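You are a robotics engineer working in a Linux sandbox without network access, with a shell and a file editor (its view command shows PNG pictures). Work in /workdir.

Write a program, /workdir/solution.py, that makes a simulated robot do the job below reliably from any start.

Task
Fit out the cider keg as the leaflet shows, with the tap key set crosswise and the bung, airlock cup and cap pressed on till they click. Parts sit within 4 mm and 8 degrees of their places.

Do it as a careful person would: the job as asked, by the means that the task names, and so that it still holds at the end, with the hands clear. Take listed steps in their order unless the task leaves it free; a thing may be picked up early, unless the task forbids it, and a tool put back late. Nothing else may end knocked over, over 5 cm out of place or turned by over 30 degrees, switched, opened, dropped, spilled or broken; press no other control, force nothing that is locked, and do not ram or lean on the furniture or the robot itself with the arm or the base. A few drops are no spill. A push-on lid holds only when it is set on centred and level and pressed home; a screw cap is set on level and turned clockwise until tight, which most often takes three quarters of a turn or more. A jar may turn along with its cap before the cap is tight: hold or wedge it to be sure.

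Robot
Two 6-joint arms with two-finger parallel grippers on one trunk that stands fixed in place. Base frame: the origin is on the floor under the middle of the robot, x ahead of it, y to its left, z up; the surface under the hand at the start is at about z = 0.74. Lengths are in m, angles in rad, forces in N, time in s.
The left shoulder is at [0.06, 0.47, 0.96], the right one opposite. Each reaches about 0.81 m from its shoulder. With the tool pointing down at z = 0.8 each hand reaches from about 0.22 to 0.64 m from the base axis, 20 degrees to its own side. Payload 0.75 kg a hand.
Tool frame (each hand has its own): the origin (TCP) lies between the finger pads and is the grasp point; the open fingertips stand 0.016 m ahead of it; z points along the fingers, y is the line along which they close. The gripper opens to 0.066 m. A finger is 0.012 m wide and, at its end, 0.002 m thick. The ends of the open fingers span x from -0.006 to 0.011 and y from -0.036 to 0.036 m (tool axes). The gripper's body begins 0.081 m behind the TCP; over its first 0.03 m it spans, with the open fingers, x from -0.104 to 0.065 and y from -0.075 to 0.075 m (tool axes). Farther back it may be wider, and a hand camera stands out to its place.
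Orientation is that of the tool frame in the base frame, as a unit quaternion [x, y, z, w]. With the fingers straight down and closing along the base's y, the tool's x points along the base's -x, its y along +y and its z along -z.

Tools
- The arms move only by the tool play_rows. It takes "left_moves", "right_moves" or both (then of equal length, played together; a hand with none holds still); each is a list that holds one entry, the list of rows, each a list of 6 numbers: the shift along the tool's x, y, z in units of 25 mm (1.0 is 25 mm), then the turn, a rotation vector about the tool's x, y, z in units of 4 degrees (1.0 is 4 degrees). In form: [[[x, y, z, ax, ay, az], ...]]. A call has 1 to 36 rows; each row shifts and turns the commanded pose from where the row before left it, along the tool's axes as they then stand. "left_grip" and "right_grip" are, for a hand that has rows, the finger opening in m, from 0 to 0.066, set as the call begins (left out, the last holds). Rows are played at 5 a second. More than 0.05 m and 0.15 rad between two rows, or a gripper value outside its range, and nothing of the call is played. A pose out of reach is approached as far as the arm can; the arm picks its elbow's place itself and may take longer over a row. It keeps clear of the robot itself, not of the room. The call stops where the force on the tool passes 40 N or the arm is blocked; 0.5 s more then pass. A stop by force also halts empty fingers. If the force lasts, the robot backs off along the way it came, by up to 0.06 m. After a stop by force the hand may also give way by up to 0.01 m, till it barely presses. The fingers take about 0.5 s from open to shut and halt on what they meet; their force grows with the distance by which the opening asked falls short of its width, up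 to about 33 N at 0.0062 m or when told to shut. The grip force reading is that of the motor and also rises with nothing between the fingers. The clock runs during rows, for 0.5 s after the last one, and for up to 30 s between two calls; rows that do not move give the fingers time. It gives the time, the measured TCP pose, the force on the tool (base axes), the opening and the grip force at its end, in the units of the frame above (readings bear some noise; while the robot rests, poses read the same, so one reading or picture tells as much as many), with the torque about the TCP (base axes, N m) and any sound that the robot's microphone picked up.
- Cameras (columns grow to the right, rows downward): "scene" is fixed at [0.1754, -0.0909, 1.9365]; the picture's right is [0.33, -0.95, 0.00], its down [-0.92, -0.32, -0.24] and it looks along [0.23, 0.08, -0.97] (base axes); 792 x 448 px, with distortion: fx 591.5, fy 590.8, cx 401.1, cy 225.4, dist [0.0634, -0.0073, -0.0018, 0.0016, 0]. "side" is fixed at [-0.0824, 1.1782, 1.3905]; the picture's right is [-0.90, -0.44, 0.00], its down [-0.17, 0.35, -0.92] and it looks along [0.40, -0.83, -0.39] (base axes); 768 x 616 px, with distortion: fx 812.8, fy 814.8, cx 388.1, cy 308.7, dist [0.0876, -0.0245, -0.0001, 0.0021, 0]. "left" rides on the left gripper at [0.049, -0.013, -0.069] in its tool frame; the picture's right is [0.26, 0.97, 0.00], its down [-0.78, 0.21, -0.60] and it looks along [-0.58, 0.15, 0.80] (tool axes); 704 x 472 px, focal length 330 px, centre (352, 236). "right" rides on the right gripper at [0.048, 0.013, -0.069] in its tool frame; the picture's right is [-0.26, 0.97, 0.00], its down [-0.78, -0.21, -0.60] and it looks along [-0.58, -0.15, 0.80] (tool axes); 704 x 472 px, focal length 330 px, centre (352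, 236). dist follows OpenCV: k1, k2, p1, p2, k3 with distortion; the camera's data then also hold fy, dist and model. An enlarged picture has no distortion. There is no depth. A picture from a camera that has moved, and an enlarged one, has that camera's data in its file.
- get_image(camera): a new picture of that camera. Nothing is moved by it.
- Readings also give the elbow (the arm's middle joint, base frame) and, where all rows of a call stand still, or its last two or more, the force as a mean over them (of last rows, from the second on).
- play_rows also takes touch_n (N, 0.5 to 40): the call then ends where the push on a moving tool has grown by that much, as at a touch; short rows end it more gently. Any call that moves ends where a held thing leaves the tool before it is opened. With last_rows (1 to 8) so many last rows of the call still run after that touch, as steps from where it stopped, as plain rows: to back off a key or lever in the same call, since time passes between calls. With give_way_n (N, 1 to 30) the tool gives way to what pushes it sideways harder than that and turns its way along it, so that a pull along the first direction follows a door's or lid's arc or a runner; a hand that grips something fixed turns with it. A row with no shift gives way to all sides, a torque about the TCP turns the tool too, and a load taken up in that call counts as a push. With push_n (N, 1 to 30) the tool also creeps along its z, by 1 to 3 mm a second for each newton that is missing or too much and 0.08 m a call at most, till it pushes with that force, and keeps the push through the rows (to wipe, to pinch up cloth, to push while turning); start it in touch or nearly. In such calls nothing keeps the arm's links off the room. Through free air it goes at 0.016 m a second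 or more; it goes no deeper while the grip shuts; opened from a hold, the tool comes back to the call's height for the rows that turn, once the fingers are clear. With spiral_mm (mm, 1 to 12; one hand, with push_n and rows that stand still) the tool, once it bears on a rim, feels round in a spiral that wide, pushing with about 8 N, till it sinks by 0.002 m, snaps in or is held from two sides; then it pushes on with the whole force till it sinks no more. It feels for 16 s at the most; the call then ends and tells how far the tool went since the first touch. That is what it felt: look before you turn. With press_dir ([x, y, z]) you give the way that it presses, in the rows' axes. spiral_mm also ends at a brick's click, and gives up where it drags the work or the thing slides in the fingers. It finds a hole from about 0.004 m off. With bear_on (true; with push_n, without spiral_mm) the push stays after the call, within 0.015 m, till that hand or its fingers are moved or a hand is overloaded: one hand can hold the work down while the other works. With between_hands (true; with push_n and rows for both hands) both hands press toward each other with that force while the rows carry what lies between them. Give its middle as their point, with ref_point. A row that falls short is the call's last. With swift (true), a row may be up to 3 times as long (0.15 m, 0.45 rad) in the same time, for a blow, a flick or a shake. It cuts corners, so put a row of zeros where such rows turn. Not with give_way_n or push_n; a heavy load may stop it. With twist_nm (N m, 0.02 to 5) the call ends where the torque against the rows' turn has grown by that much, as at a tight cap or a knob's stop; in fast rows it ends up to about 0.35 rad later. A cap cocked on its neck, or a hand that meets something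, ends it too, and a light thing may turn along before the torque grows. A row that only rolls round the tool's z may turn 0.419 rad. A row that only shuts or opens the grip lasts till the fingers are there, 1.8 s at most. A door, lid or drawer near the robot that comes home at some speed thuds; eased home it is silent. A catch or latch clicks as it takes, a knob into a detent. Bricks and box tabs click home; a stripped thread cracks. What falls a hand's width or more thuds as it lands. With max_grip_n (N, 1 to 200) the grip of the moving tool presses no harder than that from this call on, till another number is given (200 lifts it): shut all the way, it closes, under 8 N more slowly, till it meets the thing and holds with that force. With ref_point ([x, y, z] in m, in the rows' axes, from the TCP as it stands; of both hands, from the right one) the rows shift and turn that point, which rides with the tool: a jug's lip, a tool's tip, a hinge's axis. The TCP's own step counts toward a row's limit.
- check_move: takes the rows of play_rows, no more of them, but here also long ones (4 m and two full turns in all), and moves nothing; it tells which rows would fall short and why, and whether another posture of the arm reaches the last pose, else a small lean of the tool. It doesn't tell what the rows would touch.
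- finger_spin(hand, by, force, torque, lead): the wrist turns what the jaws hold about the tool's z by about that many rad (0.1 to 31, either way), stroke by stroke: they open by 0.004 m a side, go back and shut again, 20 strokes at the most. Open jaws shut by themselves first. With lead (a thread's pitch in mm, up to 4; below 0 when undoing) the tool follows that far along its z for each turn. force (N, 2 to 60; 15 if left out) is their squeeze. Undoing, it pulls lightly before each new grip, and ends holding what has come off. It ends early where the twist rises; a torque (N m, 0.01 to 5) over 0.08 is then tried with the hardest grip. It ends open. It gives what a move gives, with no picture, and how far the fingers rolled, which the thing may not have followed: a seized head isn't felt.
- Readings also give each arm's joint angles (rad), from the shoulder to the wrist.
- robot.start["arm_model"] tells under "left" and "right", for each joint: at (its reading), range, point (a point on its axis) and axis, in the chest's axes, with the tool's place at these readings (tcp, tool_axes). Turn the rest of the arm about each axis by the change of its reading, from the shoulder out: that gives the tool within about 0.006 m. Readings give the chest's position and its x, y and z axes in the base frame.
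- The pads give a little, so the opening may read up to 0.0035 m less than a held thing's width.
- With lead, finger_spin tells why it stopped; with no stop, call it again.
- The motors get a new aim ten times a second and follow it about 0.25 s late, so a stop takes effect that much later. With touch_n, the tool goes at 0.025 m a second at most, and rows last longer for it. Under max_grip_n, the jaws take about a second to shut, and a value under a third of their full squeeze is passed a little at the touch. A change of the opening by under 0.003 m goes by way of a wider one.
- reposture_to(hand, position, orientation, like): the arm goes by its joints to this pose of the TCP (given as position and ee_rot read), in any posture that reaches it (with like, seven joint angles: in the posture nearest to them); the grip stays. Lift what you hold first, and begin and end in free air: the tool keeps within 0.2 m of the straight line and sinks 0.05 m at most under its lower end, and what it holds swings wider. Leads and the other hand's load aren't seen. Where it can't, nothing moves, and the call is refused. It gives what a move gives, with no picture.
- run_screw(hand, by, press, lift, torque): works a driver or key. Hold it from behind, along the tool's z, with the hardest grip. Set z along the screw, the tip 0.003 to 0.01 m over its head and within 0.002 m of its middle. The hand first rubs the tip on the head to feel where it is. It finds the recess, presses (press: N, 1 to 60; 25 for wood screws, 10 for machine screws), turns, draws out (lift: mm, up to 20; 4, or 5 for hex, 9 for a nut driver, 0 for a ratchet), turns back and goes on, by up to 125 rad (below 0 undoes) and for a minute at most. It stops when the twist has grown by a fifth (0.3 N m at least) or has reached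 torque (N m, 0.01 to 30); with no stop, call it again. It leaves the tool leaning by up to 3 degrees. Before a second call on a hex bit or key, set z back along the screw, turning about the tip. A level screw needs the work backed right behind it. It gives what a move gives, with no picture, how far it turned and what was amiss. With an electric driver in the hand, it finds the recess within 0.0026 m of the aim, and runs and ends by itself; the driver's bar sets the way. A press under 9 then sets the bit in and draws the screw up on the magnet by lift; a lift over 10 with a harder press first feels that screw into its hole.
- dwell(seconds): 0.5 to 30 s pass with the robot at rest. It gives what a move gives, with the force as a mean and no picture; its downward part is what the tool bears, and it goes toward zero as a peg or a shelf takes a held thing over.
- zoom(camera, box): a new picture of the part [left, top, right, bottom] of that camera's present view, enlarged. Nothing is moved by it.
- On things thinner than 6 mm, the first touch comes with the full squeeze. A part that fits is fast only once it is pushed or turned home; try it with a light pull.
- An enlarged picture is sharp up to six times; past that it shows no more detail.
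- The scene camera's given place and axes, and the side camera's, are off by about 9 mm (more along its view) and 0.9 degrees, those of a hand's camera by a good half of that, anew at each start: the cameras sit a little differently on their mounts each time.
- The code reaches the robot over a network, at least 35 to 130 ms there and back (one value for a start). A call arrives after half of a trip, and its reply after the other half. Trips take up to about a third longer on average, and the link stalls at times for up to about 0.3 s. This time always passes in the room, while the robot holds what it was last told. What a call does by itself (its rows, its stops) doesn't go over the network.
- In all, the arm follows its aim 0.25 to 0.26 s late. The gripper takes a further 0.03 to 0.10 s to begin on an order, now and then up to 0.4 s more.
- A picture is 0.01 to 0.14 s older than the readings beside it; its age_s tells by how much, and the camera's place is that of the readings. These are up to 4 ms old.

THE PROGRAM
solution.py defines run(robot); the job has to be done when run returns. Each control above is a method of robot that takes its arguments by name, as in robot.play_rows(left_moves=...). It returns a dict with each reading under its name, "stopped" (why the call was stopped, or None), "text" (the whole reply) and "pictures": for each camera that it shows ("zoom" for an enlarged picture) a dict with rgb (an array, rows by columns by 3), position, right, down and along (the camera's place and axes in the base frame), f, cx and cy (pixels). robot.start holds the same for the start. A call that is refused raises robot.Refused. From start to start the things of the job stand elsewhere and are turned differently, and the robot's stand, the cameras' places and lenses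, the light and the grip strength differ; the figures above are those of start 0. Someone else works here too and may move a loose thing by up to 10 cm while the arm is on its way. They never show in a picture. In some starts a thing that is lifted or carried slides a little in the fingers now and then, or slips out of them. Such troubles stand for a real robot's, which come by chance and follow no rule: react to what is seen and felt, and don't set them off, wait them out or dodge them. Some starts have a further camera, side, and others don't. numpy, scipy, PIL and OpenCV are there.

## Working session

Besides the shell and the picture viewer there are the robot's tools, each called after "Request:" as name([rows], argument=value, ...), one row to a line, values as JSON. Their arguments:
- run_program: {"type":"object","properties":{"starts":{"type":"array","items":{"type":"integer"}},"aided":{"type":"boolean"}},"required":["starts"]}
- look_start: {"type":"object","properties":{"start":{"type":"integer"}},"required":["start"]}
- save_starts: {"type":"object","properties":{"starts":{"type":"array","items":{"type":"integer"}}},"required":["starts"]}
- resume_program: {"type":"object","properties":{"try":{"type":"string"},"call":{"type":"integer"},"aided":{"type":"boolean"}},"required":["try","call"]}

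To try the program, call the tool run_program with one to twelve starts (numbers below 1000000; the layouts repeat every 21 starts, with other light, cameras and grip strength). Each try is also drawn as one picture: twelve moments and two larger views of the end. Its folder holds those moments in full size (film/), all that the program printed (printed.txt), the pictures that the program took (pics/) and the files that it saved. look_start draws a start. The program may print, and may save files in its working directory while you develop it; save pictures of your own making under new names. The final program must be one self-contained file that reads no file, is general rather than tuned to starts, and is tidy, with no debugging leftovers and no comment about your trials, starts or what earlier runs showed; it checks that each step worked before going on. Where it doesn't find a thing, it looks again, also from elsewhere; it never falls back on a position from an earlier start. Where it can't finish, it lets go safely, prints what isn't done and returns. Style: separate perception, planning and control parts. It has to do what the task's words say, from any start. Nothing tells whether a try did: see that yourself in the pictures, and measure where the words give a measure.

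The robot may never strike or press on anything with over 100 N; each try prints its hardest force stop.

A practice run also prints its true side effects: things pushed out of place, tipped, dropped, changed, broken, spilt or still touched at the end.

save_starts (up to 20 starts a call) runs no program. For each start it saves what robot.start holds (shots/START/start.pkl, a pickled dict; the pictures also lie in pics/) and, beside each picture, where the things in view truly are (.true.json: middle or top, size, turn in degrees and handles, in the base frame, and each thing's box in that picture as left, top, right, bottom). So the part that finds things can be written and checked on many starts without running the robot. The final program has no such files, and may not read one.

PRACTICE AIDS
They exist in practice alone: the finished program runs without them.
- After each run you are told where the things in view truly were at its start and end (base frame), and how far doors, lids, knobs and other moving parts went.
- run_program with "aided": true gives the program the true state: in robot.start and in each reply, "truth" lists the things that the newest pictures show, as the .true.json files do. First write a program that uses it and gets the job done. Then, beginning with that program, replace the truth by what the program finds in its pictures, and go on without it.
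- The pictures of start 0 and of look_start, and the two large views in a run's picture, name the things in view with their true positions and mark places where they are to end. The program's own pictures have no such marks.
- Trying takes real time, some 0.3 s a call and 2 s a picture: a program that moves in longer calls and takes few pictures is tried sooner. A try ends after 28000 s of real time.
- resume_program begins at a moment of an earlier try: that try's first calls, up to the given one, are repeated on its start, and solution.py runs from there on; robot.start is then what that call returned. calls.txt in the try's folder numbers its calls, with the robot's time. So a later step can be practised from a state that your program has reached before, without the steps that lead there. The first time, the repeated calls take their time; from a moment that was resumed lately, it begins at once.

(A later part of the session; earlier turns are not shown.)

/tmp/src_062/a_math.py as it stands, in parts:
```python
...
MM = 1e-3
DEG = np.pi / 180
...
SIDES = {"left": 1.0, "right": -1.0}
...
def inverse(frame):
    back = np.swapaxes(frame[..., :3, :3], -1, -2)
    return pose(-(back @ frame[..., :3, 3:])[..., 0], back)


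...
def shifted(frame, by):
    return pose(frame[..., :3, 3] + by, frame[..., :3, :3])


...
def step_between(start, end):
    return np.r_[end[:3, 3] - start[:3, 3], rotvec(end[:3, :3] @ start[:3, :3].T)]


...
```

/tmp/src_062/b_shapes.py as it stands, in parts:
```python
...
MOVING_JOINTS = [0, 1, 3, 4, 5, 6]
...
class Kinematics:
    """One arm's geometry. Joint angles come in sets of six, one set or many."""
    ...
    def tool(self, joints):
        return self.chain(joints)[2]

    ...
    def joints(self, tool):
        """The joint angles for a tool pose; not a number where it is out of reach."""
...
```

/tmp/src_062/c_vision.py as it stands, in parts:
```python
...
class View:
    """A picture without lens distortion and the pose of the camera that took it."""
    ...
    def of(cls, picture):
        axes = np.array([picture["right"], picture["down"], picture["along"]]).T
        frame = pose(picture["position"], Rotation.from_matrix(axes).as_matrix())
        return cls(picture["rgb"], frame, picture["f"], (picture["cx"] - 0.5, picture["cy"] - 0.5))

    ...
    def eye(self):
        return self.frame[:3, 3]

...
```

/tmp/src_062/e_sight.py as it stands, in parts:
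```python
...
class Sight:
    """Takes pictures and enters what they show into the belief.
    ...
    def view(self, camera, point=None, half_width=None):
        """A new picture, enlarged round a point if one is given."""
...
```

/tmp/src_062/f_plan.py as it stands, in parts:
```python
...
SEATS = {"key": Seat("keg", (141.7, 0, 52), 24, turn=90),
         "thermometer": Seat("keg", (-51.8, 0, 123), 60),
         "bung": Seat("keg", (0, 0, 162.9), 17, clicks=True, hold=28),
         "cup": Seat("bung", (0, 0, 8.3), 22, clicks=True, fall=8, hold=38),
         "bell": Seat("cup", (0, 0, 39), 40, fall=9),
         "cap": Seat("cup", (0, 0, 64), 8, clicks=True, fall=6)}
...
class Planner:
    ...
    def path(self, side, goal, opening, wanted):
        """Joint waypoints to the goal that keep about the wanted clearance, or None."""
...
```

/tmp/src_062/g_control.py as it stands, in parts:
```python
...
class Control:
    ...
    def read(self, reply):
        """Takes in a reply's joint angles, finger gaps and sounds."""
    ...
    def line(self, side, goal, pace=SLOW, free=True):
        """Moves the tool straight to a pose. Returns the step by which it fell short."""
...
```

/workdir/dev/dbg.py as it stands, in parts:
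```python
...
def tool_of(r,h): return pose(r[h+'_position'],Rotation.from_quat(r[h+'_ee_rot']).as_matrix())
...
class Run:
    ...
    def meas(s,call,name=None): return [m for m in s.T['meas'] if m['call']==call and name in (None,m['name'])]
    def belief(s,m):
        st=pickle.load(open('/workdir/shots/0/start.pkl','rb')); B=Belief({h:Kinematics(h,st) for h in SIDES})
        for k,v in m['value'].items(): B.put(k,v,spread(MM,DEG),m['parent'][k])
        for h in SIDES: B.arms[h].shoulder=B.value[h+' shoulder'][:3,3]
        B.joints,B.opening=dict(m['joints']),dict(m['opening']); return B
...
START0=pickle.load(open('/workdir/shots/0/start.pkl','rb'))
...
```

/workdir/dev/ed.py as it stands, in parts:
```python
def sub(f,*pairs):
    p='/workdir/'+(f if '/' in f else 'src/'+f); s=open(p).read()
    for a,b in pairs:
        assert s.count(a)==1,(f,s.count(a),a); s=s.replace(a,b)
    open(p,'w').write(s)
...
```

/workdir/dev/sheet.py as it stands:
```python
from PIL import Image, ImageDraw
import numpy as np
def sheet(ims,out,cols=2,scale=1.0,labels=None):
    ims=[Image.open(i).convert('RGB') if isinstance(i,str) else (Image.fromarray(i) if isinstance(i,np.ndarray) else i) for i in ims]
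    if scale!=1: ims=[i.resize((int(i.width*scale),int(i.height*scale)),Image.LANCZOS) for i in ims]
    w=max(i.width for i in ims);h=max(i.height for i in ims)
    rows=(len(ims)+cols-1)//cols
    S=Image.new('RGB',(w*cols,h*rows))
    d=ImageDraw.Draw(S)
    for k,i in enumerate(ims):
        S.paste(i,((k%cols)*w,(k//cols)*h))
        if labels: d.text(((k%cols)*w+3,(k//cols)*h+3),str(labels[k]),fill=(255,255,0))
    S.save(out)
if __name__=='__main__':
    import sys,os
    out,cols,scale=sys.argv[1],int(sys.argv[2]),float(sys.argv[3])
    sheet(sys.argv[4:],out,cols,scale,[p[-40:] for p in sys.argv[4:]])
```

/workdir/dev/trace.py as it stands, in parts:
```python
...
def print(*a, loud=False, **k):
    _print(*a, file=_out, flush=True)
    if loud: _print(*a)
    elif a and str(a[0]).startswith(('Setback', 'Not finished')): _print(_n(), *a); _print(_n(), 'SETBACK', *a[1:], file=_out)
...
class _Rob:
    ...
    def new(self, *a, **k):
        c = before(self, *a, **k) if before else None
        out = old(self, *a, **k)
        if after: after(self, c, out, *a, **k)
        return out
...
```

```bash
cd /workdir && cat > /tmp/v.py <<'E'
exec(open('/workdir/dev/dbg.py').read())
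a=Run('064_start282')
m=[m for m in a.T['meas'] if m['call']==382][0]; B=a.belief(m)
for mv in a.T['moves']:
    if 379<=mv['call']<=381:
        for nm,q in (('goal',mv['path'][-1]),('got',mv['q'])):
            T=B.arms['left'].tool(q+B.value['left'])@B.value['cap']; print(mv['call'],nm,(inverse(B['cup']@SEATS['cap'].frame)@T)[:3,3]/MM, q)
print(m['joints']['left'])
print(B.arms['left'].shoulder, B.value['left shoulder'][:3,3], B.value['left']/DEG)
st=pickle.loads(a.T['states'][364]); print(st['belief']['value']['cap'])
print(B.value['cap'])
E
python /tmp/v.py; sed -n '/^class Kinematics/,$p' src/b_shapes.py
```

```text
379 goal [-0.03 -0.01 12.  ] [ 0.28  0.75  1.25  1.73  1.34 -1.98]
379 got [ 0.5  -0.27 14.27] [ 0.28  0.75  1.25  1.74  1.33 -1.99]
380 goal [-0.03 -0.01 12.  ] [ 0.28  0.75  1.25  1.73  1.34 -1.98]
380 got [-0.2  -0.12 12.81] [ 0.28  0.75  1.25  1.73  1.33 -1.99]
381 goal [-0.01 -0.    6.  ] [ 0.28  0.76  1.25  1.73  1.34 -2.  ]
381 got [0.04 0.18 7.17] [ 0.28  0.76  1.25  1.74  1.34 -2.  ]
[ 0.28  0.75  1.27  1.74  1.34 -2.  ]
[0.06 0.47 0.96] [0.06 0.47 0.96] [ 1.31  0.3  -0.22 -3.26 -0.09 -2.33]
[[-0.   -0.01 -1.    0.02]
 [ 0.   -1.    0.01 -0.  ]
 [-1.   -0.    0.    0.01]
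 [ 0.    0.    0.    1.  ]]
[[ 0.01 -0.01 -1.    0.02]
 [ 0.01 -1.    0.01  0.  ]
 [-1.   -0.01 -0.01  0.01]
 [ 0.    0.    0.    1.  ]]
class Kinematics:
    """One arm's geometry. Joint angles come in sets of six, one set or many."""

    def __init__(self, side, start):
        model = start["arm_model"][side]
        self.shoulder = np.array(start["chest position"]) + model["point"][1]
        self.limits = np.array(model["range"])[MOVING_JOINTS]
        self.mirror = -SIDES[side]

    def chain(self, joints):
        """The elbow, the wrist, the tool's pose and the six joint axes."""
        q = np.moveaxis(np.asarray(joints, float), -1, 0)
        waist = rot_about(2, self.mirror * q[0])
        elbow = self.shoulder + (waist @ rot_about(1, q[1] + ELBOW_BEND))[..., 2] * UPPER_ARM
        forearm = waist @ rot_about(1, q[1] + q[2]) @ rot_about(2, self.mirror * q[3])
        wrist = elbow + forearm[..., 2] * FOREARM
        tool = forearm @ rot_about(1, q[4]) @ rot_about(2, self.mirror * q[5])
        axes = [self.mirror * waist[..., 2], waist[..., 1], waist[..., 1],
                self.mirror * forearm[..., 2], forearm[..., 1], self.mirror * tool[..., 2]]
        return elbow, wrist, pose(wrist + tool[..., 2] * HAND, tool), axes

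    def tool(self, joints):
        return self.chain(joints)[2]

    def body(self, joints, opening):
        """The hand, the forearm and the upper arm as (shape, pose)."""
        elbow, wrist, tool, _ = self.chain(joints)
        return [(hand_shape(round(opening / MM)), tool), (LINK, pose(elbow, rot_between(UP, wrist - elbow))),
                (LINK, pose(self.shoulder, rot_between(UP, elbow - self.shoulder)))]

    def jacobian(self, joints):
        elbow, wrist, tool, axes = self.chain(joints)
        pivots = np.array([self.shoulder, self.shoulder, elbow, wrist, wrist, wrist])
        return np.c_[np.cross(axes, tool[:3, 3] - pivots), axes].T

    def joints(self, tool):
        """The joint angles for a tool pose; not a number where it is out of reach."""
        wrist = tool[..., :3, 3] - tool[..., :3, 2] * HAND - self.shoulder
        heading, span = np.arctan2(wrist[..., 1], wrist[..., 0]), np.linalg.norm(wrist, axis=-1)
        with np.errstate(invalid="ignore"):
            lift = np.arccos(wrist[..., 2] / span) - np.arccos(
                (UPPER_ARM ** 2 + span ** 2 - FOREARM ** 2) / (2 * UPPER_ARM * span))
            bend = np.arccos((span ** 2 - UPPER_ARM ** 2 - FOREARM ** 2) / (2 * UPPER_ARM * FOREARM))
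        rest = np.swapaxes(rot_about(2, heading) @ rot_about(1, lift + bend), -1, -2) @ tool[..., :3, :3]
        return np.stack([self.mirror * heading, lift - ELBOW_BEND, bend + ELBOW_BEND,
                         self.mirror * np.arctan2(rest[..., 1, 2], rest[..., 0, 2]),
                         np.arccos(np.clip(rest[..., 2, 2], -1, 1)),
                         self.mirror * np.arctan2(rest[..., 2, 1], -rest[..., 2, 0])], -1)

    def ease(self, joints):
        """How far the posture is from a limit, a straight elbow or wrist, or the wrist over the shoulder (rad)."""
        low = np.maximum(self.limits[:, 0], [-9, -9, ELBOW_BEND + 0.25, -9, 0.2, -9])
        out = UPPER_ARM * np.sin(joints[..., 1] + ELBOW_BEND) + FOREARM * np.sin(joints[..., 1] + joints[..., 2])
        margin = np.minimum(joints - low, self.limits[:, 1] - joints).min(-1)
        return np.nan_to_num(np.minimum(margin, out / 0.1 - 0.5), nan=-1.0)
```

```bash
cd /workdir && cat > /tmp/v.py <<'E'
exec(open('/workdir/dev/dbg.py').read())
np.set_printoptions(precision=3,suppress=True,linewidth=200)
a=Run('064_start282')
for i in range(366,402):
    k,arg,r=a.T['calls'][i-1]
    print(i,k,arg.get('camera') or [(x[0],len(y[0])) for x,y in arg.items() if x.endswith('moves')],r.get('time'),np.array(r['left_joint angles'])[MOVING_JOINTS] if 'left_joint angles' in r else None,r.get('left_position'),r.get('left_contact_force'))
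E
python /tmp/v.py; sed -n '/def view/,/def aligned/p' src/e_sight.py
```

```text
366 play_rows [('l', 11)] 562.5 [ 0.284  0.632  1.119  1.677  1.316 -1.721] [0.5567, 0.1246, 1.1245] [-14.2, 4.6, -1.5]
367 get_image left None None None None
368 zoom scene None None None None
369 play_rows [('l', 8)] 565.3 [ 0.283  0.693  1.189  1.709  1.33  -1.859] [0.5602, 0.1246, 1.0721] [2.9, -2.2, 2.9]
370 get_image left None None None None
371 zoom scene None None None None
372 play_rows [('l', 6)] 567.6 [ 0.283  0.738  1.236  1.731  1.34  -1.953] [0.5595, 0.125, 1.0354] [3.3, -0.6, 3.2]
373 get_image left None None None None
374 zoom scene None None None None
375 play_rows [('l', 3)] 569.4 [ 0.284  0.738  1.246  1.74   1.339 -1.967] [0.5589, 0.1243, 1.0327] [-1.6, 1.4, 1.8]
376 play_rows [('r', 26)] 575.5 [ 0.286  0.74   1.246  1.74   1.337 -1.969] [0.5588, 0.124, 1.0316] [-1.5, 0.8, 1.4]
377 get_image left None None None None
378 zoom right None None None None
379 play_rows [('l', 4)] 577.7 [ 0.284  0.749  1.253  1.738  1.335 -1.99 ] [0.5595, 0.1249, 1.0244] [-1.2, 0.9, 1.9]
380 play_rows [('l', 3)] 579.0 [ 0.284  0.749  1.253  1.73   1.335 -1.988] [0.5591, 0.1246, 1.0218] [-1.9, 1.2, 2.3]
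381 play_rows [('l', 4)] 580.4 [ 0.283  0.761  1.255  1.738  1.34  -1.995] [0.5595, 0.1251, 1.0164] [1.5, -0.2, 4.0]
382 get_image left None None None None
383 zoom right None None None None
384 play_rows [('l', 4)] 582.4 [ 0.284  0.724  1.258  1.721  1.321 -1.97 ] [0.5585, 0.1253, 1.0321] [4.6, -0.4, -4.9]
385 get_image left None None None None
386 zoom right None None None None
387 play_rows [('l', 4)] 584.3 [ 0.284  0.745  1.265  1.731  1.33  -1.99 ] [0.5582, 0.1249, 1.0205] [-7.9, 3.0, 1.6]
388 play_rows [('l', 4)] 585.7 [ 0.284  0.757  1.264  1.745  1.333 -2.007] [0.5594, 0.1244, 1.0163] [-7.5, 2.3, 1.5]
389 get_image left None None None None
390 zoom right None None None None
391 play_rows [('l', 4)] 587.6 [ 0.284  0.728  1.264  1.733  1.328 -1.979] [0.5576, 0.1251, 1.0308] [-0.2, 0.9, -6.1]
392 get_image left None None None None
393 zoom right None None None None
394 play_rows [('l', 4)] 589.6 [ 0.284  0.742  1.267  1.742  1.326 -1.998] [0.5588, 0.1247, 1.0229] [-4.1, 1.5, 1.2]
395 play_rows [('l', 3)] 590.8 [ 0.284  0.745  1.271  1.742  1.33  -2.002] [0.5579, 0.1246, 1.02] [2.4, -1.2, 3.0]
396 play_rows [('l', 4)] 592.2 [ 0.286  0.752  1.274  1.747  1.33  -2.005] [0.5583, 0.1247, 1.0162] [-4.0, 0.9, 4.7]
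397 get_image left None None None None
398 zoom right None None None None
399 play_rows [('l', 4)] 594.2 [ 0.286  0.724  1.265  1.728  1.319 -1.974] [0.5576, 0.1243, 1.0309] [-0.5, 0.6, -5.9]
400 get_image left None None None None
401 zoom right None None None None
    def view(self, camera, point=None, half_width=None):
        """A new picture, enlarged round a point if one is given."""
        lens = self.lenses[camera].at(self.belief[camera + " camera"])
        half, middle = lens.size / 2, lens.size / 2
        if point is not None:
            half = half * np.clip(half_width / lens.pixel_size(point) / half.min(), 1 / 6, 1)
            middle = np.clip(lens.project(point), half, lens.size - half)
        if camera in SIDES and half[0] > 0.45 * lens.size[0]:
            picture = self.robot.get_image(camera=camera)["pictures"][camera]
        else:
            window = np.clip(np.r_[middle - half, middle + half], 0, np.tile(lens.size, 2)).round(1)
            picture = self.robot.zoom(camera=camera, box=window.tolist())["pictures"]["zoom"]
        view = View.of(picture)
        if camera in SIDES:
            joints = self.arms_as_read[camera].joints(view.frame @ inverse(self.mounts[camera]))
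            if np.abs(joints - self.belief.joints[camera]).max() < 0.05:
                self.belief.joints[camera] = joints
        view.camera = camera
        return view

    def aligned(self, view):
```

```bash
cd /workdir && sed -n '/^class Sight/,/def view/p' src/e_sight.py; cat > /tmp/v.py <<'E'
exec(open('/workdir/dev/dbg.py').read())
np.set_printoptions(precision=1,suppress=True,linewidth=200)
import os
for d in sorted(glob.glob('/workdir/runs/06[24]_start*')):
    a=Run(os.path.basename(d)); out=[]
    for h in SIDES:
        A=Kinematics(h,START0); e=[]; g=[]; last=None
        for i,(k,arg,r) in enumerate(a.T['calls']):
            if 'time' in r and h+'_position' in r:
                last=np.array(r[h+'_joint angles'])[MOVING_JOINTS]
                e.append((np.array(r[h+'_position'])-A.tool(last)[:3,3])/MM)
            elif arg.get('camera')==h and last is not None:
                ms=a.meas(i+1)
                if ms: g.append((A.tool(ms[0]['joints'][h])[:3,3]-A.tool(last)[:3,3])/MM)
        e=np.array(e); g=np.array(g); out.append('%s read-FK %s sd%s pic-FK %s sd%s'%(h[0],e.mean(0),e.std(0),np.median(g,0),g.std(0)))
    print(a.n,' | '.join(out))
E
python /tmp/v.py
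```

```text
class Sight:
    """Takes pictures and enters what they show into the belief.

    refuted: for each thing, the places where it was believed to be and then proved not to be.
    """

    def __init__(self, robot, belief):
        self.robot, self.belief, self.refuted = robot, belief, {name: [] for name in SHAPES}
        self.lenses = {camera: View.of(robot.start["pictures"][camera]) for camera in ("scene", *SIDES)}
        belief.put("scene camera", self.lenses["scene"].frame, SCENE_CAMERA_ERROR)
        self.mounts = {side: inverse(belief[side]) @ self.lenses[side].frame for side in SIDES}
        self.arms_as_read = copy.deepcopy(belief.arms)
        for side in SIDES:
            belief.put(side + " camera", self.mounts[side], HAND_CAMERA_ERROR, side)
            belief.put(side + " fingers", np.eye(4), spread(1e-5, 1e-5), side)

    def view(self, camera, point=None, half_width=None):
240 l read-FK [-0.3 -0.3  0.2] sd[0.3 0.3 0.4] pic-FK [-0.5 -0.2 -0.1] sd[0.9 0.6 0.5] | r read-FK [-0.3 -0.3  0. ] sd[0.3 0.4 0.4] pic-FK [-0.5  0.  -0. ] sd[0.7 0.6 0.7]
241 l read-FK [-0.2 -0.4  0.1] sd[0.3 0.3 0.5] pic-FK [-0.7  0.4 -0.6] sd[0.8 0.6 0.6] | r read-FK [-0.3 -0.4  0.1] sd[0.3 0.3 0.4] pic-FK [ 0.1  0.2 -0.2] sd[0.5 0.5 0.5]
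242 l read-FK [-0.3 -0.3  0.1] sd[0.3 0.3 0.4] pic-FK [ 0.1  1.  -0.1] sd[0.4 0.7 0.4] | r read-FK [-0.2 -0.4  0.2] sd[0.3 0.3 0.5] pic-FK [ 0.  -0.3  0.2] sd[0.4 0.4 0.6]
243 l read-FK [-0.2 -0.3  0.1] sd[0.3 0.4 0.4] pic-FK [ 0.4  0.5 -0.2] sd[0.5 0.8 0.4] | r read-FK [-0.3 -0.3  0.2] sd[0.3 0.4 0.4] pic-FK [-0.3  0.1 -0.3] sd[0.5 0.4 0.5]
244 l read-FK [-0.2 -0.3  0. ] sd[0.2 0.3 0.4] pic-FK [ 0.5  0.2 -0.6] sd[0.7 0.7 0.4] | r read-FK [-0.3 -0.3  0.3] sd[0.3 0.3 0.4] pic-FK [-0.5  0.4 -0.2] sd[0.6 0.5 0.5]
245 l read-FK [-0.3 -0.1  0.1] sd[0.3 0.3 0.4] pic-FK [-0.9  0.1  0.4] sd[0.6 0.5 0.5] | r read-FK [-0.3 -0.2  0. ] sd[0.3 0.3 0.4] pic-FK [-0.2  0.3  0.3] sd[0.5 0.3 0.5]
246 l read-FK [-0.3 -0.3  0.1] sd[0.3 0.3 0.5] pic-FK [ 0.  -0.9  0.7] sd[0.5 0.8 0.6] | r read-FK [-0.3 -0.3  0.2] sd[0.3 0.3 0.5] pic-FK [-0.7  0.5 -0.2] sd[0.3 0.3 0.4]
247 l read-FK [-0.3 -0.3  0.2] sd[0.3 0.4 0.4] pic-FK [-0.5  1.1 -0.1] sd[0.7 0.9 0.5] | r read-FK [-0.3 -0.4  0.2] sd[0.3 0.3 0.4] pic-FK [-0.   0.3  0.2] sd[0.5 0.4 0.5]
248 l read-FK [-0.3 -0.4  0.1] sd[0.3 0.3 0.4] pic-FK [-0.5 -1.8  0.7] sd[1.  0.7 0.5] | r read-FK [-0.2 -0.4  0.3] sd[0.3 0.3 0.5] pic-FK [-0.6  0.1  0.7] sd[0.3 0.3 0.5]
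249 l read-FK [-0.3 -0.3  0.1] sd[0.2 0.3 0.4] pic-FK [-0.7 -0.8  0.9] sd[0.8 0.9 0.8] | r read-FK [-0.3 -0.3  0.2] sd[0.3 0.3 0.4] pic-FK [-0.2  0.7  0.5] sd[0.5 0.4 0.4]
250 l read-FK [-0.3 -0.4  0.1] sd[0.2 0.3 0.4] pic-FK [ 0.2 -1.5  0.3] sd[0.4 0.8 0.5] | r read-FK [-0.2 -0.3  0.1] sd[0.3 0.4 0.5] pic-FK [-0.5  0.3  0.4] sd[0.5 0.5 0.6]
251 l read-FK [-0.1 -0.3  0.1] sd[0.3 0.4 0.4] pic-FK [ 0.8  1.1 -0.1] sd[0.7 0.6 0.4] | r read-FK [-0.3 -0.4  0. ] sd[0.3 0.3 0.3] pic-FK [-0.   0.1  0.3] sd[0.4 0.4 0.5]
263 l read-FK [-0.3 -0.4  0.1] sd[0.2 0.3 0.4] pic-FK [ 0.4  0.4 -0.2] sd[0.5 0.5 0.5] | r read-FK [-0.3 -0.3  0.2] sd[0.3 0.4 0.4] pic-FK [-0.9 -0.3  0.1] sd[0.6 0.4 0.4]
264 l read-FK [-0.3 -0.3  0.1] sd[0.2 0.3 0.4] pic-FK [ 0.3 -0.4  1.4] sd[0.6 1.1 0.6] | r read-FK [-0.3 -0.3  0.2] sd[0.3 0.3 0.4] pic-FK [-0.2  0.6  0.8] sd[0.6 0.8 0.6]
265 l read-FK [-0.2 -0.3  0. ] sd[0.2 0.3 0.4] pic-FK [ 0.2  0.4 -0.5] sd[0.6 0.6 0.5] | r read-FK [-0.2 -0.4  0.3] sd[0.3 0.3 0.5] pic-FK [-0.1  0.   0.6] sd[0.4 0.3 0.6]
266 l read-FK [-0.2 -0.1  0.1] sd[0.2 0.3 0.4] pic-FK [-0.4  0.7 -0.3] sd[1.3 1.2 0.7] | r read-FK [-0.3 -0.2  0.1] sd[0.3 0.2 0.4] pic-FK [-0.2 -0.1 -0.1] sd[0.3 0.3 0.5]
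267 l read-FK [-0.2 -0.3  0.1] sd[0.2 0.4 0.4] pic-FK [ 1.1 -0.4 -0.2] sd[0.6 0.7 0.6] | r read-FK [-0.3 -0.4  0.2] sd[0.3 0.4 0.4] pic-FK [-0.2  0.5  0.6] sd[0.5 0.6 0.4]
268 l read-FK [-0.3 -0.3  0.2] sd[0.3 0.3 0.4] pic-FK [ 0.5  0.3 -0.7] sd[0.8 0.4 0.4] | r read-FK [-0.3 -0.3  0.2] sd[0.3 0.3 0.4] pic-FK [-0.7 -0.1  0.1] sd[0.6 0.4 0.4]
269 l read-FK [-0.3 -0.3  0.1] sd[0.3 0.4 0.3] pic-FK [-1.3 -0.4 -0. ] sd[1.  0.4 0.7] | r read-FK [-0.2 -0.4  0.3] sd[0.3 0.4 0.4] pic-FK [ 0.2  0.3 -0.4] sd[0.5 0.5 0.6]
270 l read-FK [-0.3 -0.3  0.1] sd[0.3 0.3 0.4] pic-FK [-0.7  0.9  0.2] sd[1.2 1.  0.6] | r read-FK [-0.3 -0.3  0.1] sd[0.3 0.3 0.5] pic-FK [-0.5 -0.3  0.2] sd[0.3 0.4 0.4]
271 l read-FK [-0.3 -0.4  0.1] sd[0.2 0.3 0.4] pic-FK [ 0.5 -0.1 -0.6] sd[0.6 0.4 0.3] | r read-FK [-0.2 -0.4  0.2] sd[0.3 0.3 0.4] pic-FK [-0.1 -0.2  0.5] sd[0.5 0.4 0.5]
272 l read-FK [-0.2 -0.2  0.1] sd[0.3 0.3 0.4] pic-FK [ 0.8  0.2 -0.3] sd[0.5 0.4 0.5] | r read-FK [-0.3 -0.3  0. ] sd[0.2 0.3 0.4] pic-FK [-0.2  0.   0.4] sd[0.3 0.4 0.5]
282 l read-FK [-0.3 -0.3  0.3] sd[0.3 0.3 0.4] pic-FK [-1.9 -0.   1.1] sd[1.3 0.8 0.8] | r read-FK [-0.3 -0.3  0.1] sd[0.2 0.3 0.4] pic-FK [-0.2  0.6  0.1] sd[0.3 0.3 0.5]
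284 l read-FK [-0.2 -0.3  0.2] sd[0.2 0.3 0.4] pic-FK [-0.5 -1.3  1.1] sd[0.7 0.9 0.6] | r read-FK [-0.2 -0.3  0.2] sd[0.3 0.4 0.4] pic-FK [-1.   0.1  0.5] sd[0.5 0.3 0.4]
```

```bash
cd /workdir && ls runs/064_start282/pics | head -8; cat runs/064_start282/pics/000_left.json | head -c 700; echo; cat > /tmp/v.py <<'E'
exec(open('/workdir/dev/dbg.py').read())
np.set_printoptions(precision=2,suppress=True,linewidth=200)
import os
for d in ['064_start282','064_start284','064_start264','062_start248','064_start266']:
    a=Run(d)
    for h in SIDES:
        A=Kinematics(h,START0); M=[];F=[]; last=None
        for i,(k,arg,r) in enumerate(a.T['calls']):
            if 'time' in r and h+'_position' in r: last=r
            elif arg.get('camera')==h and k=='get_image' and last is not None:
                cam=View.of(dict(r['pictures'][h],rgb=np.zeros((472,704,3)))).frame
                m=inverse(tool_of(last,h))@cam; M.append(m); F.append(inverse(A.tool(np.array(last[h+'_joint angles'])[MOVING_JOINTS]))@cam)
        m0=[m for m in a.T['meas']][0]['value'][h+' camera']
        dv=lambda L:np.array([step_between(np.eye(4),m@inverse(m0))/np.r_[[MM]*3,[DEG]*3] for m in L])
        print(d,h,'tcp: med',np.median(dv(M),0),'sd',dv(M).std(0),'| fk: med',np.median(dv(F),0),'sd',dv(F).std(0))
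E
python /tmp/v.py
```

```text
000_left.json
000_left.png
000_right.json
000_right.png
000_scene.json
000_scene.png
000_side.json
000_side.png
{"position": [0.3161, 0.1932, 1.1054], "right": [-0.2556, 0.9667, 0.0113], "down": [0.781, 0.1996, 0.5917], "along": [0.5698, 0.1601, -0.806], "f": 330.3, "cx": 352.0, "cy": 236.0, "age_s": 0.114}
064_start282 left tcp: med [-0.49 -2.   -0.68 -0.    0.07  0.06] sd [0.56 0.9  0.51 0.06 0.05 0.05] | fk: med [-0.85 -2.52 -0.68 -0.    0.03  0.01] sd [0.8  1.05 0.52 0.06 0.05 0.06]
064_start282 right tcp: med [-0.27  0.26  0.57 -0.13  0.02  0.  ] sd [0.21 0.26 0.3  0.06 0.04 0.06] | fk: med [-0.18  0.26  0.16 -0.14 -0.01  0.03] sd [0.38 0.33 0.38 0.07 0.06 0.07]
064_start284 left tcp: med [-1.41 -0.62 -0.11  0.05  0.03  0.07] sd [0.75 0.44 0.36 0.06 0.04 0.06] | fk: med [-1.42 -0.5  -0.64  0.04 -0.02  0.04] sd [1.1  0.49 0.46 0.05 0.05 0.06]
064_start284 right tcp: med [-0.03  0.93 -0.22 -0.09  0.   -0.14] sd [0.14 0.16 0.18 0.05 0.05 0.04] | fk: med [ 0.16  0.69 -0.63 -0.08 -0.05 -0.09] sd [0.37 0.4  0.4  0.04 0.05 0.05]
064_start264 left tcp: med [-1.26  0.58 -0.2  -0.01  0.03  0.06] sd [0.71 0.36 0.53 0.05 0.05 0.05] | fk: med [-1.07  0.64 -0.49 -0.01 -0.   -0.02] sd [0.87 0.45 0.67 0.06 0.06 0.06]
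064_start264 right tcp: med [-1.07  0.6  -0.11  0.07 -0.02 -0.01] sd [0.26 0.19 0.2  0.04 0.06 0.06] | fk: med [-0.9   0.36 -0.66  0.06 -0.07  0.02] sd [0.44 0.49 0.39 0.04 0.06 0.06]
062_start248 left tcp: med [-1.19 -0.54  0.46  0.    0.09  0.01] sd [0.92 0.43 0.39 0.09 0.05 0.06] | fk: med [-1.48 -0.7   0.02 -0.02  0.01 -0.02] sd [1.39 0.59 0.32 0.1  0.06 0.05]
062_start248 right tcp: med [-0.16  0.49 -0.23 -0.04  0.06 -0.  ] sd [0.25 0.2  0.3  0.06 0.07 0.05] | fk: med [-0.21  0.2  -0.72 -0.04 -0.01  0.04] sd [0.46 0.47 0.39 0.04 0.07 0.04]
064_start266 left tcp: med [ 1.18 -0.32  0.03  0.04  0.1   0.11] sd [0.65 1.06 0.54 0.06 0.05 0.04] | fk: med [ 1.18 -0.61 -0.14  0.05  0.05  0.06] sd [0.59 0.92 0.66 0.04 0.06 0.05]
064_start266 right tcp: med [ 0.39  0.   -0.01  0.   -0.03 -0.01] sd [0.18 0.23 0.2  0.04 0.05 0.07] | fk: med [ 0.48  0.2  -0.41  0.02 -0.09  0.05] sd [0.46 0.4  0.22 0.05 0.04 0.08]
```

```bash
cd /workdir && cat > /tmp/v.py <<'E'
exec(open('/workdir/dev/dbg.py').read())
np.set_printoptions(precision=2,suppress=True,linewidth=200)
import os
for d in ['064_start282','064_start284','064_start264','062_start248','064_start266','064_start270']:
    a=Run(d)
    for h in SIDES:
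        T=[];C=[]; last=None
        for i,(k,arg,r) in enumerate(a.T['calls']):
            if 'time' in r and h+'_position' in r: last=r
            elif arg.get('camera')==h and k=='get_image' and last is not None:
                C.append(View.of(dict(r['pictures'][h],rgb=np.zeros((472,704,3)))).frame); T.append(tool_of(last,h))
        T=np.array(T);C=np.array(C); y=((C-T)[:,:3,3]/MM).ravel()
        X=np.concatenate([T[:,:3,:3],np.tile(np.eye(3),(len(T),1,1))],2).reshape(-1,6)
        p,*_=np.linalg.lstsq(X,y,rcond=None); p0,*_=np.linalg.lstsq(X[:,:3],y,rcond=None)
        print(d,h,len(T),'tool',p[:3],'base',p[3:],'res',(y-X@p).reshape(-1,3).std(0),'res w/o base',(y-X[:,:3]@p0).reshape(-1,3).std(0))
E
python /tmp/v.py
```

```text
064_start282 left 89 tool [ 47.8  -12.58 -69.36] base [-1.14  1.04 -0.1 ] res [0.22 0.2  0.28] res w/o base [0.4  0.48 0.6 ]
064_start282 right 14 tool [ 47.75  12.55 -69.25] base [0.08 0.35 0.14] res [0.19 0.19 0.25] res w/o base [0.21 0.22 0.28]
064_start284 left 18 tool [ 47.81 -12.5  -69.24] base [-1.13 -0.83  0.11] res [0.17 0.2  0.11] res w/o base [0.5  0.46 0.29]
064_start284 right 50 tool [ 47.73  12.69 -69.32] base [-0.24  0.1  -0.02] res [0.14 0.14 0.19] res w/o base [0.16 0.15 0.2 ]
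064_start264 left 21 tool [ 47.9  -12.53 -69.34] base [-0.43 -1.24 -0.15] res [0.18 0.24 0.48] res w/o base [0.46 0.42 0.53]
064_start264 right 46 tool [ 47.83  12.71 -69.33] base [-0.23 -0.06  0.08] res [0.17 0.16 0.25] res w/o base [0.18 0.18 0.25]
062_start248 left 8 tool [ 47.71 -12.53 -69.09] base [-1.15 -0.69 -0.07] res [0.2  0.18 0.16] res w/o base [0.46 0.4  0.4 ]
062_start248 right 54 tool [ 47.79  12.66 -69.35] base [-0.26  0.23 -0.09] res [0.2  0.14 0.32] res w/o base [0.23 0.18 0.32]
064_start266 left 52 tool [ 47.83 -12.64 -69.45] base [ 1.14  1.14 -0.14] res [0.17 0.22 0.23] res w/o base [0.39 0.63 0.31]
064_start266 right 12 tool [ 45.45  12.   -66.19] base [ 0.32 -0.06  0.01] res [0.13 0.21 0.15] res w/o base [0.17 0.24 0.16]
064_start270 left 33 tool [ 47.84 -12.65 -69.4 ] base [ 1.04  1.19 -0.17] res [0.24 0.23 0.29] res w/o base [0.65 0.5  0.36]
064_start270 right 33 tool [ 47.75  12.63 -69.69] base [ 0.4  -0.01 -0.29] res [0.18 0.2  0.15] res w/o base [0.2  0.25 0.16]
```

```bash
cd /workdir && sed -n '/def aligned/,/def match/p' src/e_sight.py; cat > /tmp/v.py <<'E'
exec(open('/workdir/dev/dbg.py').read())
np.set_printoptions(precision=2,suppress=True,linewidth=200)
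import os
allo={h:[] for h in SIDES}; alln={h:[] for h in SIDES}
for d in sorted(glob.glob('/workdir/runs/06[124]_start*')):
    a=Run(os.path.basename(d)); line=[]
    for h in SIDES:
        A=Kinematics(h,START0); m0=a.T['meas'][0]['value'][h+' camera']; last=None; rows=np.c_[0.2*np.eye(6),np.zeros(6)]; old=[];new=[]
        for i,(k,arg,r) in enumerate(a.T['calls']):
            if 'time' in r and h+'_position' in r: last=r; q=np.array(r[h+'_joint angles'])[MOVING_JOINTS]
            elif arg.get('camera')==h and last is not None:
                p=next(iter(r['pictures'].values()))
                tool=View.of(dict(p,rgb=np.zeros((472,704,3)))).frame@inverse(m0); read=A.tool(q)
                terms=np.c_[tool[:3,:3],np.eye(3)]; rows=np.vstack([rows,np.c_[terms,(tool-read)[:3,3]]])
                shift=terms@np.linalg.lstsq(rows[:,:6],rows[:,6],rcond=None)[0]
                ref=np.array(last[h+'_position'])+np.array([0.3,0.3,-0.1])*MM
                old.append((tool[:3,3]-ref)/MM); new.append((tool[:3,3]-shift-ref)/MM); q=A.joints(shifted(tool,-shift))
        allo[h]+=old; alln[h]+=new
        line.append('%s xy max %.1f -> %.1f'%(h,np.linalg.norm(np.array(old)[:,:2],axis=1).max(),np.linalg.norm(np.array(new)[:,:2],axis=1).max()))
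    print(a.n,*line,end=' || ')
for h in SIDES: print('\n',h,'rms old',np.sqrt((np.array(allo[h])**2).mean(0)),'new',np.sqrt((np.array(alln[h])**2).mean(0)))
E
python /tmp/v.py
```

```text
    def aligned(self, view):
        return view.at(self.belief[view.camera + " camera"])

    def covers(self, camera, *but):
        """What may stand between a camera and a thing."""
        arms = [(*link, 1.5 * MM if side == camera else 8 * MM) for side in SIDES for link in self.belief.body(side)]
        return arms + [(*thing, 1.2 * MM) for thing in self.belief.things(*but)]

    def match(self, view, name, shape, covers, noise):
222 left xy max 1.9 -> 1.0 right xy max 1.6 -> 1.1 || 223 left xy max 2.1 -> 0.9 right xy max 1.2 -> 0.7 || 224 left xy max 3.1 -> 0.7 right xy max 1.0 -> 0.8 || 225 left xy max 3.3 -> 1.2 right xy max 1.5 -> 0.9 || 226 left xy max 3.4 -> 1.1 right xy max 1.5 -> 1.0 || 227 left xy max 4.1 -> 1.1 right xy max 1.4 -> 0.8 || 228 left xy max 3.2 -> 1.0 right xy max 1.7 -> 0.8 || 229 left xy max 3.9 -> 0.7 right xy max 1.5 -> 0.8 || 230 left xy max 2.8 -> 0.8 right xy max 1.2 -> 0.6 || 232 left xy max 2.6 -> 0.8 right xy max 1.0 -> 0.7 || 233 left xy max 2.1 -> 0.9 right xy max 1.3 -> 0.6 || 234 left xy max 2.1 -> 0.8 right xy max 0.9 -> 0.7 || 240 left xy max 1.9 -> 0.7 right xy max 2.1 -> 1.6 || 241 left xy max 1.6 -> 0.7 right xy max 1.1 -> 0.8 || 242 left xy max 1.5 -> 0.6 right xy max 1.0 -> 0.8 || 243 left xy max 1.9 -> 0.9 right xy max 1.3 -> 0.8 || 244 left xy max 2.1 -> 1.0 right xy max 1.6 -> 0.8 || 245 left xy max 2.3 -> 0.9 right xy max 1.2 -> 0.7 || 246 left xy max 2.9 -> 0.6 right xy max 1.2 -> 0.7 || 247 left xy max 2.3 -> 0.7 right xy max 1.3 -> 1.1 || 248 left xy max 3.7 -> 0.9 right xy max 1.2 -> 0.7 || 249 left xy max 3.2 -> 1.0 right xy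 max 1.4 -> 0.7 || 250 left xy max 3.3 -> 0.9 right xy max 1.5 -> 1.0 || 251 left xy max 2.3 -> 1.0 right xy max 1.2 -> 0.7 || 263 left xy max 2.1 -> 0.8 right xy max 1.9 -> 1.2 || 264 left xy max 2.9 -> 0.8 right xy max 1.7 -> 0.8 || 265 left xy max 1.4 -> 0.9 right xy max 0.9 -> 0.6 || 266 left xy max 3.7 -> 0.6 right xy max 0.9 -> 0.6 || 267 left xy max 3.1 -> 0.6 right xy max 1.8 -> 0.7 || 268 left xy max 2.6 -> 0.7 right xy max 1.5 -> 0.9 || 269 left xy max 2.7 -> 0.8 right xy max 1.3 -> 0.7 || 270 left xy max 2.8 -> 1.2 right xy max 1.1 -> 0.7 || 271 left xy max 1.8 -> 0.7 right xy max 1.2 -> 0.8 || 272 left xy max 1.8 -> 0.8 right xy max 1.2 -> 0.7 || 282 left xy max 3.8 -> 1.0 right xy max 0.9 -> 0.8 || 284 left xy max 3.2 -> 0.7 right xy max 1.6 -> 0.9 || 
 left rms old [1.06 1.15 0.7 ] new [0.23 0.28 0.32]

 right rms old [0.63 0.42 0.47] new [0.22 0.26 0.33]
```

```bash
cd /workdir && python - <<'E'
exec(open('/workdir/dev/ed.py').read())
sub('e_sight.py',
('''    refuted: for each thing, the places where it was believed to be and then proved not to be.
    """
''','''    refuted: for each thing, the places where it was believed to be and then proved not to be.
    mismatches: for each arm, equations for the shift between its camera's given place and its joints' readings.
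    """
'''),
('''        self.arms_as_read = copy.deepcopy(belief.arms)
''','''        self.arms_as_read = copy.deepcopy(belief.arms)
        self.mismatches = {side: 0.2 * np.eye(6, 7) for side in SIDES}
'''),
('''        if camera in SIDES:
            joints = self.arms_as_read[camera].joints(view.frame @ inverse(self.mounts[camera]))
            if np.abs(joints - self.belief.joints[camera]).max() < 0.05:
                self.belief.joints[camera] = joints
        view.camera = camera
        return view
''','''        if camera in SIDES:
            self.refine_joints(camera, view.frame @ inverse(self.mounts[camera]))
        view.camera = camera
        return view

    def refine_joints(self, side, tool):
        """Takes the joints from the tool's pose as a picture gives it, which is finer and newer than their readings.

        The two differ by a shift that is fixed partly in the tool's axes and partly in the room's.
        """
        arm, read = self.arms_as_read[side], self.belief.joints[side]
        terms = np.c_[tool[:3, :3], np.eye(3)]
        equations = np.vstack([self.mismatches[side], np.c_[terms, (tool - arm.tool(read))[:3, 3]]])
        shift = terms @ np.linalg.lstsq(equations[:, :6], equations[:, 6], rcond=None)[0]
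        joints = arm.joints(shifted(tool, -shift))
        if np.abs(joints - read).max() < 0.05:
            self.belief.joints[side], self.mismatches[side] = joints, equations
'''))
E
dev/build.sh && awk 'length>120' src/*.py; timeout 500 python dev/bench.py "[0]" q 2>&1 | tail -5
```

```text
2603 solution.py
0 keg 0.93 lea 0.94 tal 0.88 low 0.80 key bun 0.92 cap 0.90 bel 0.83 the 0.73 cup 0.52
```

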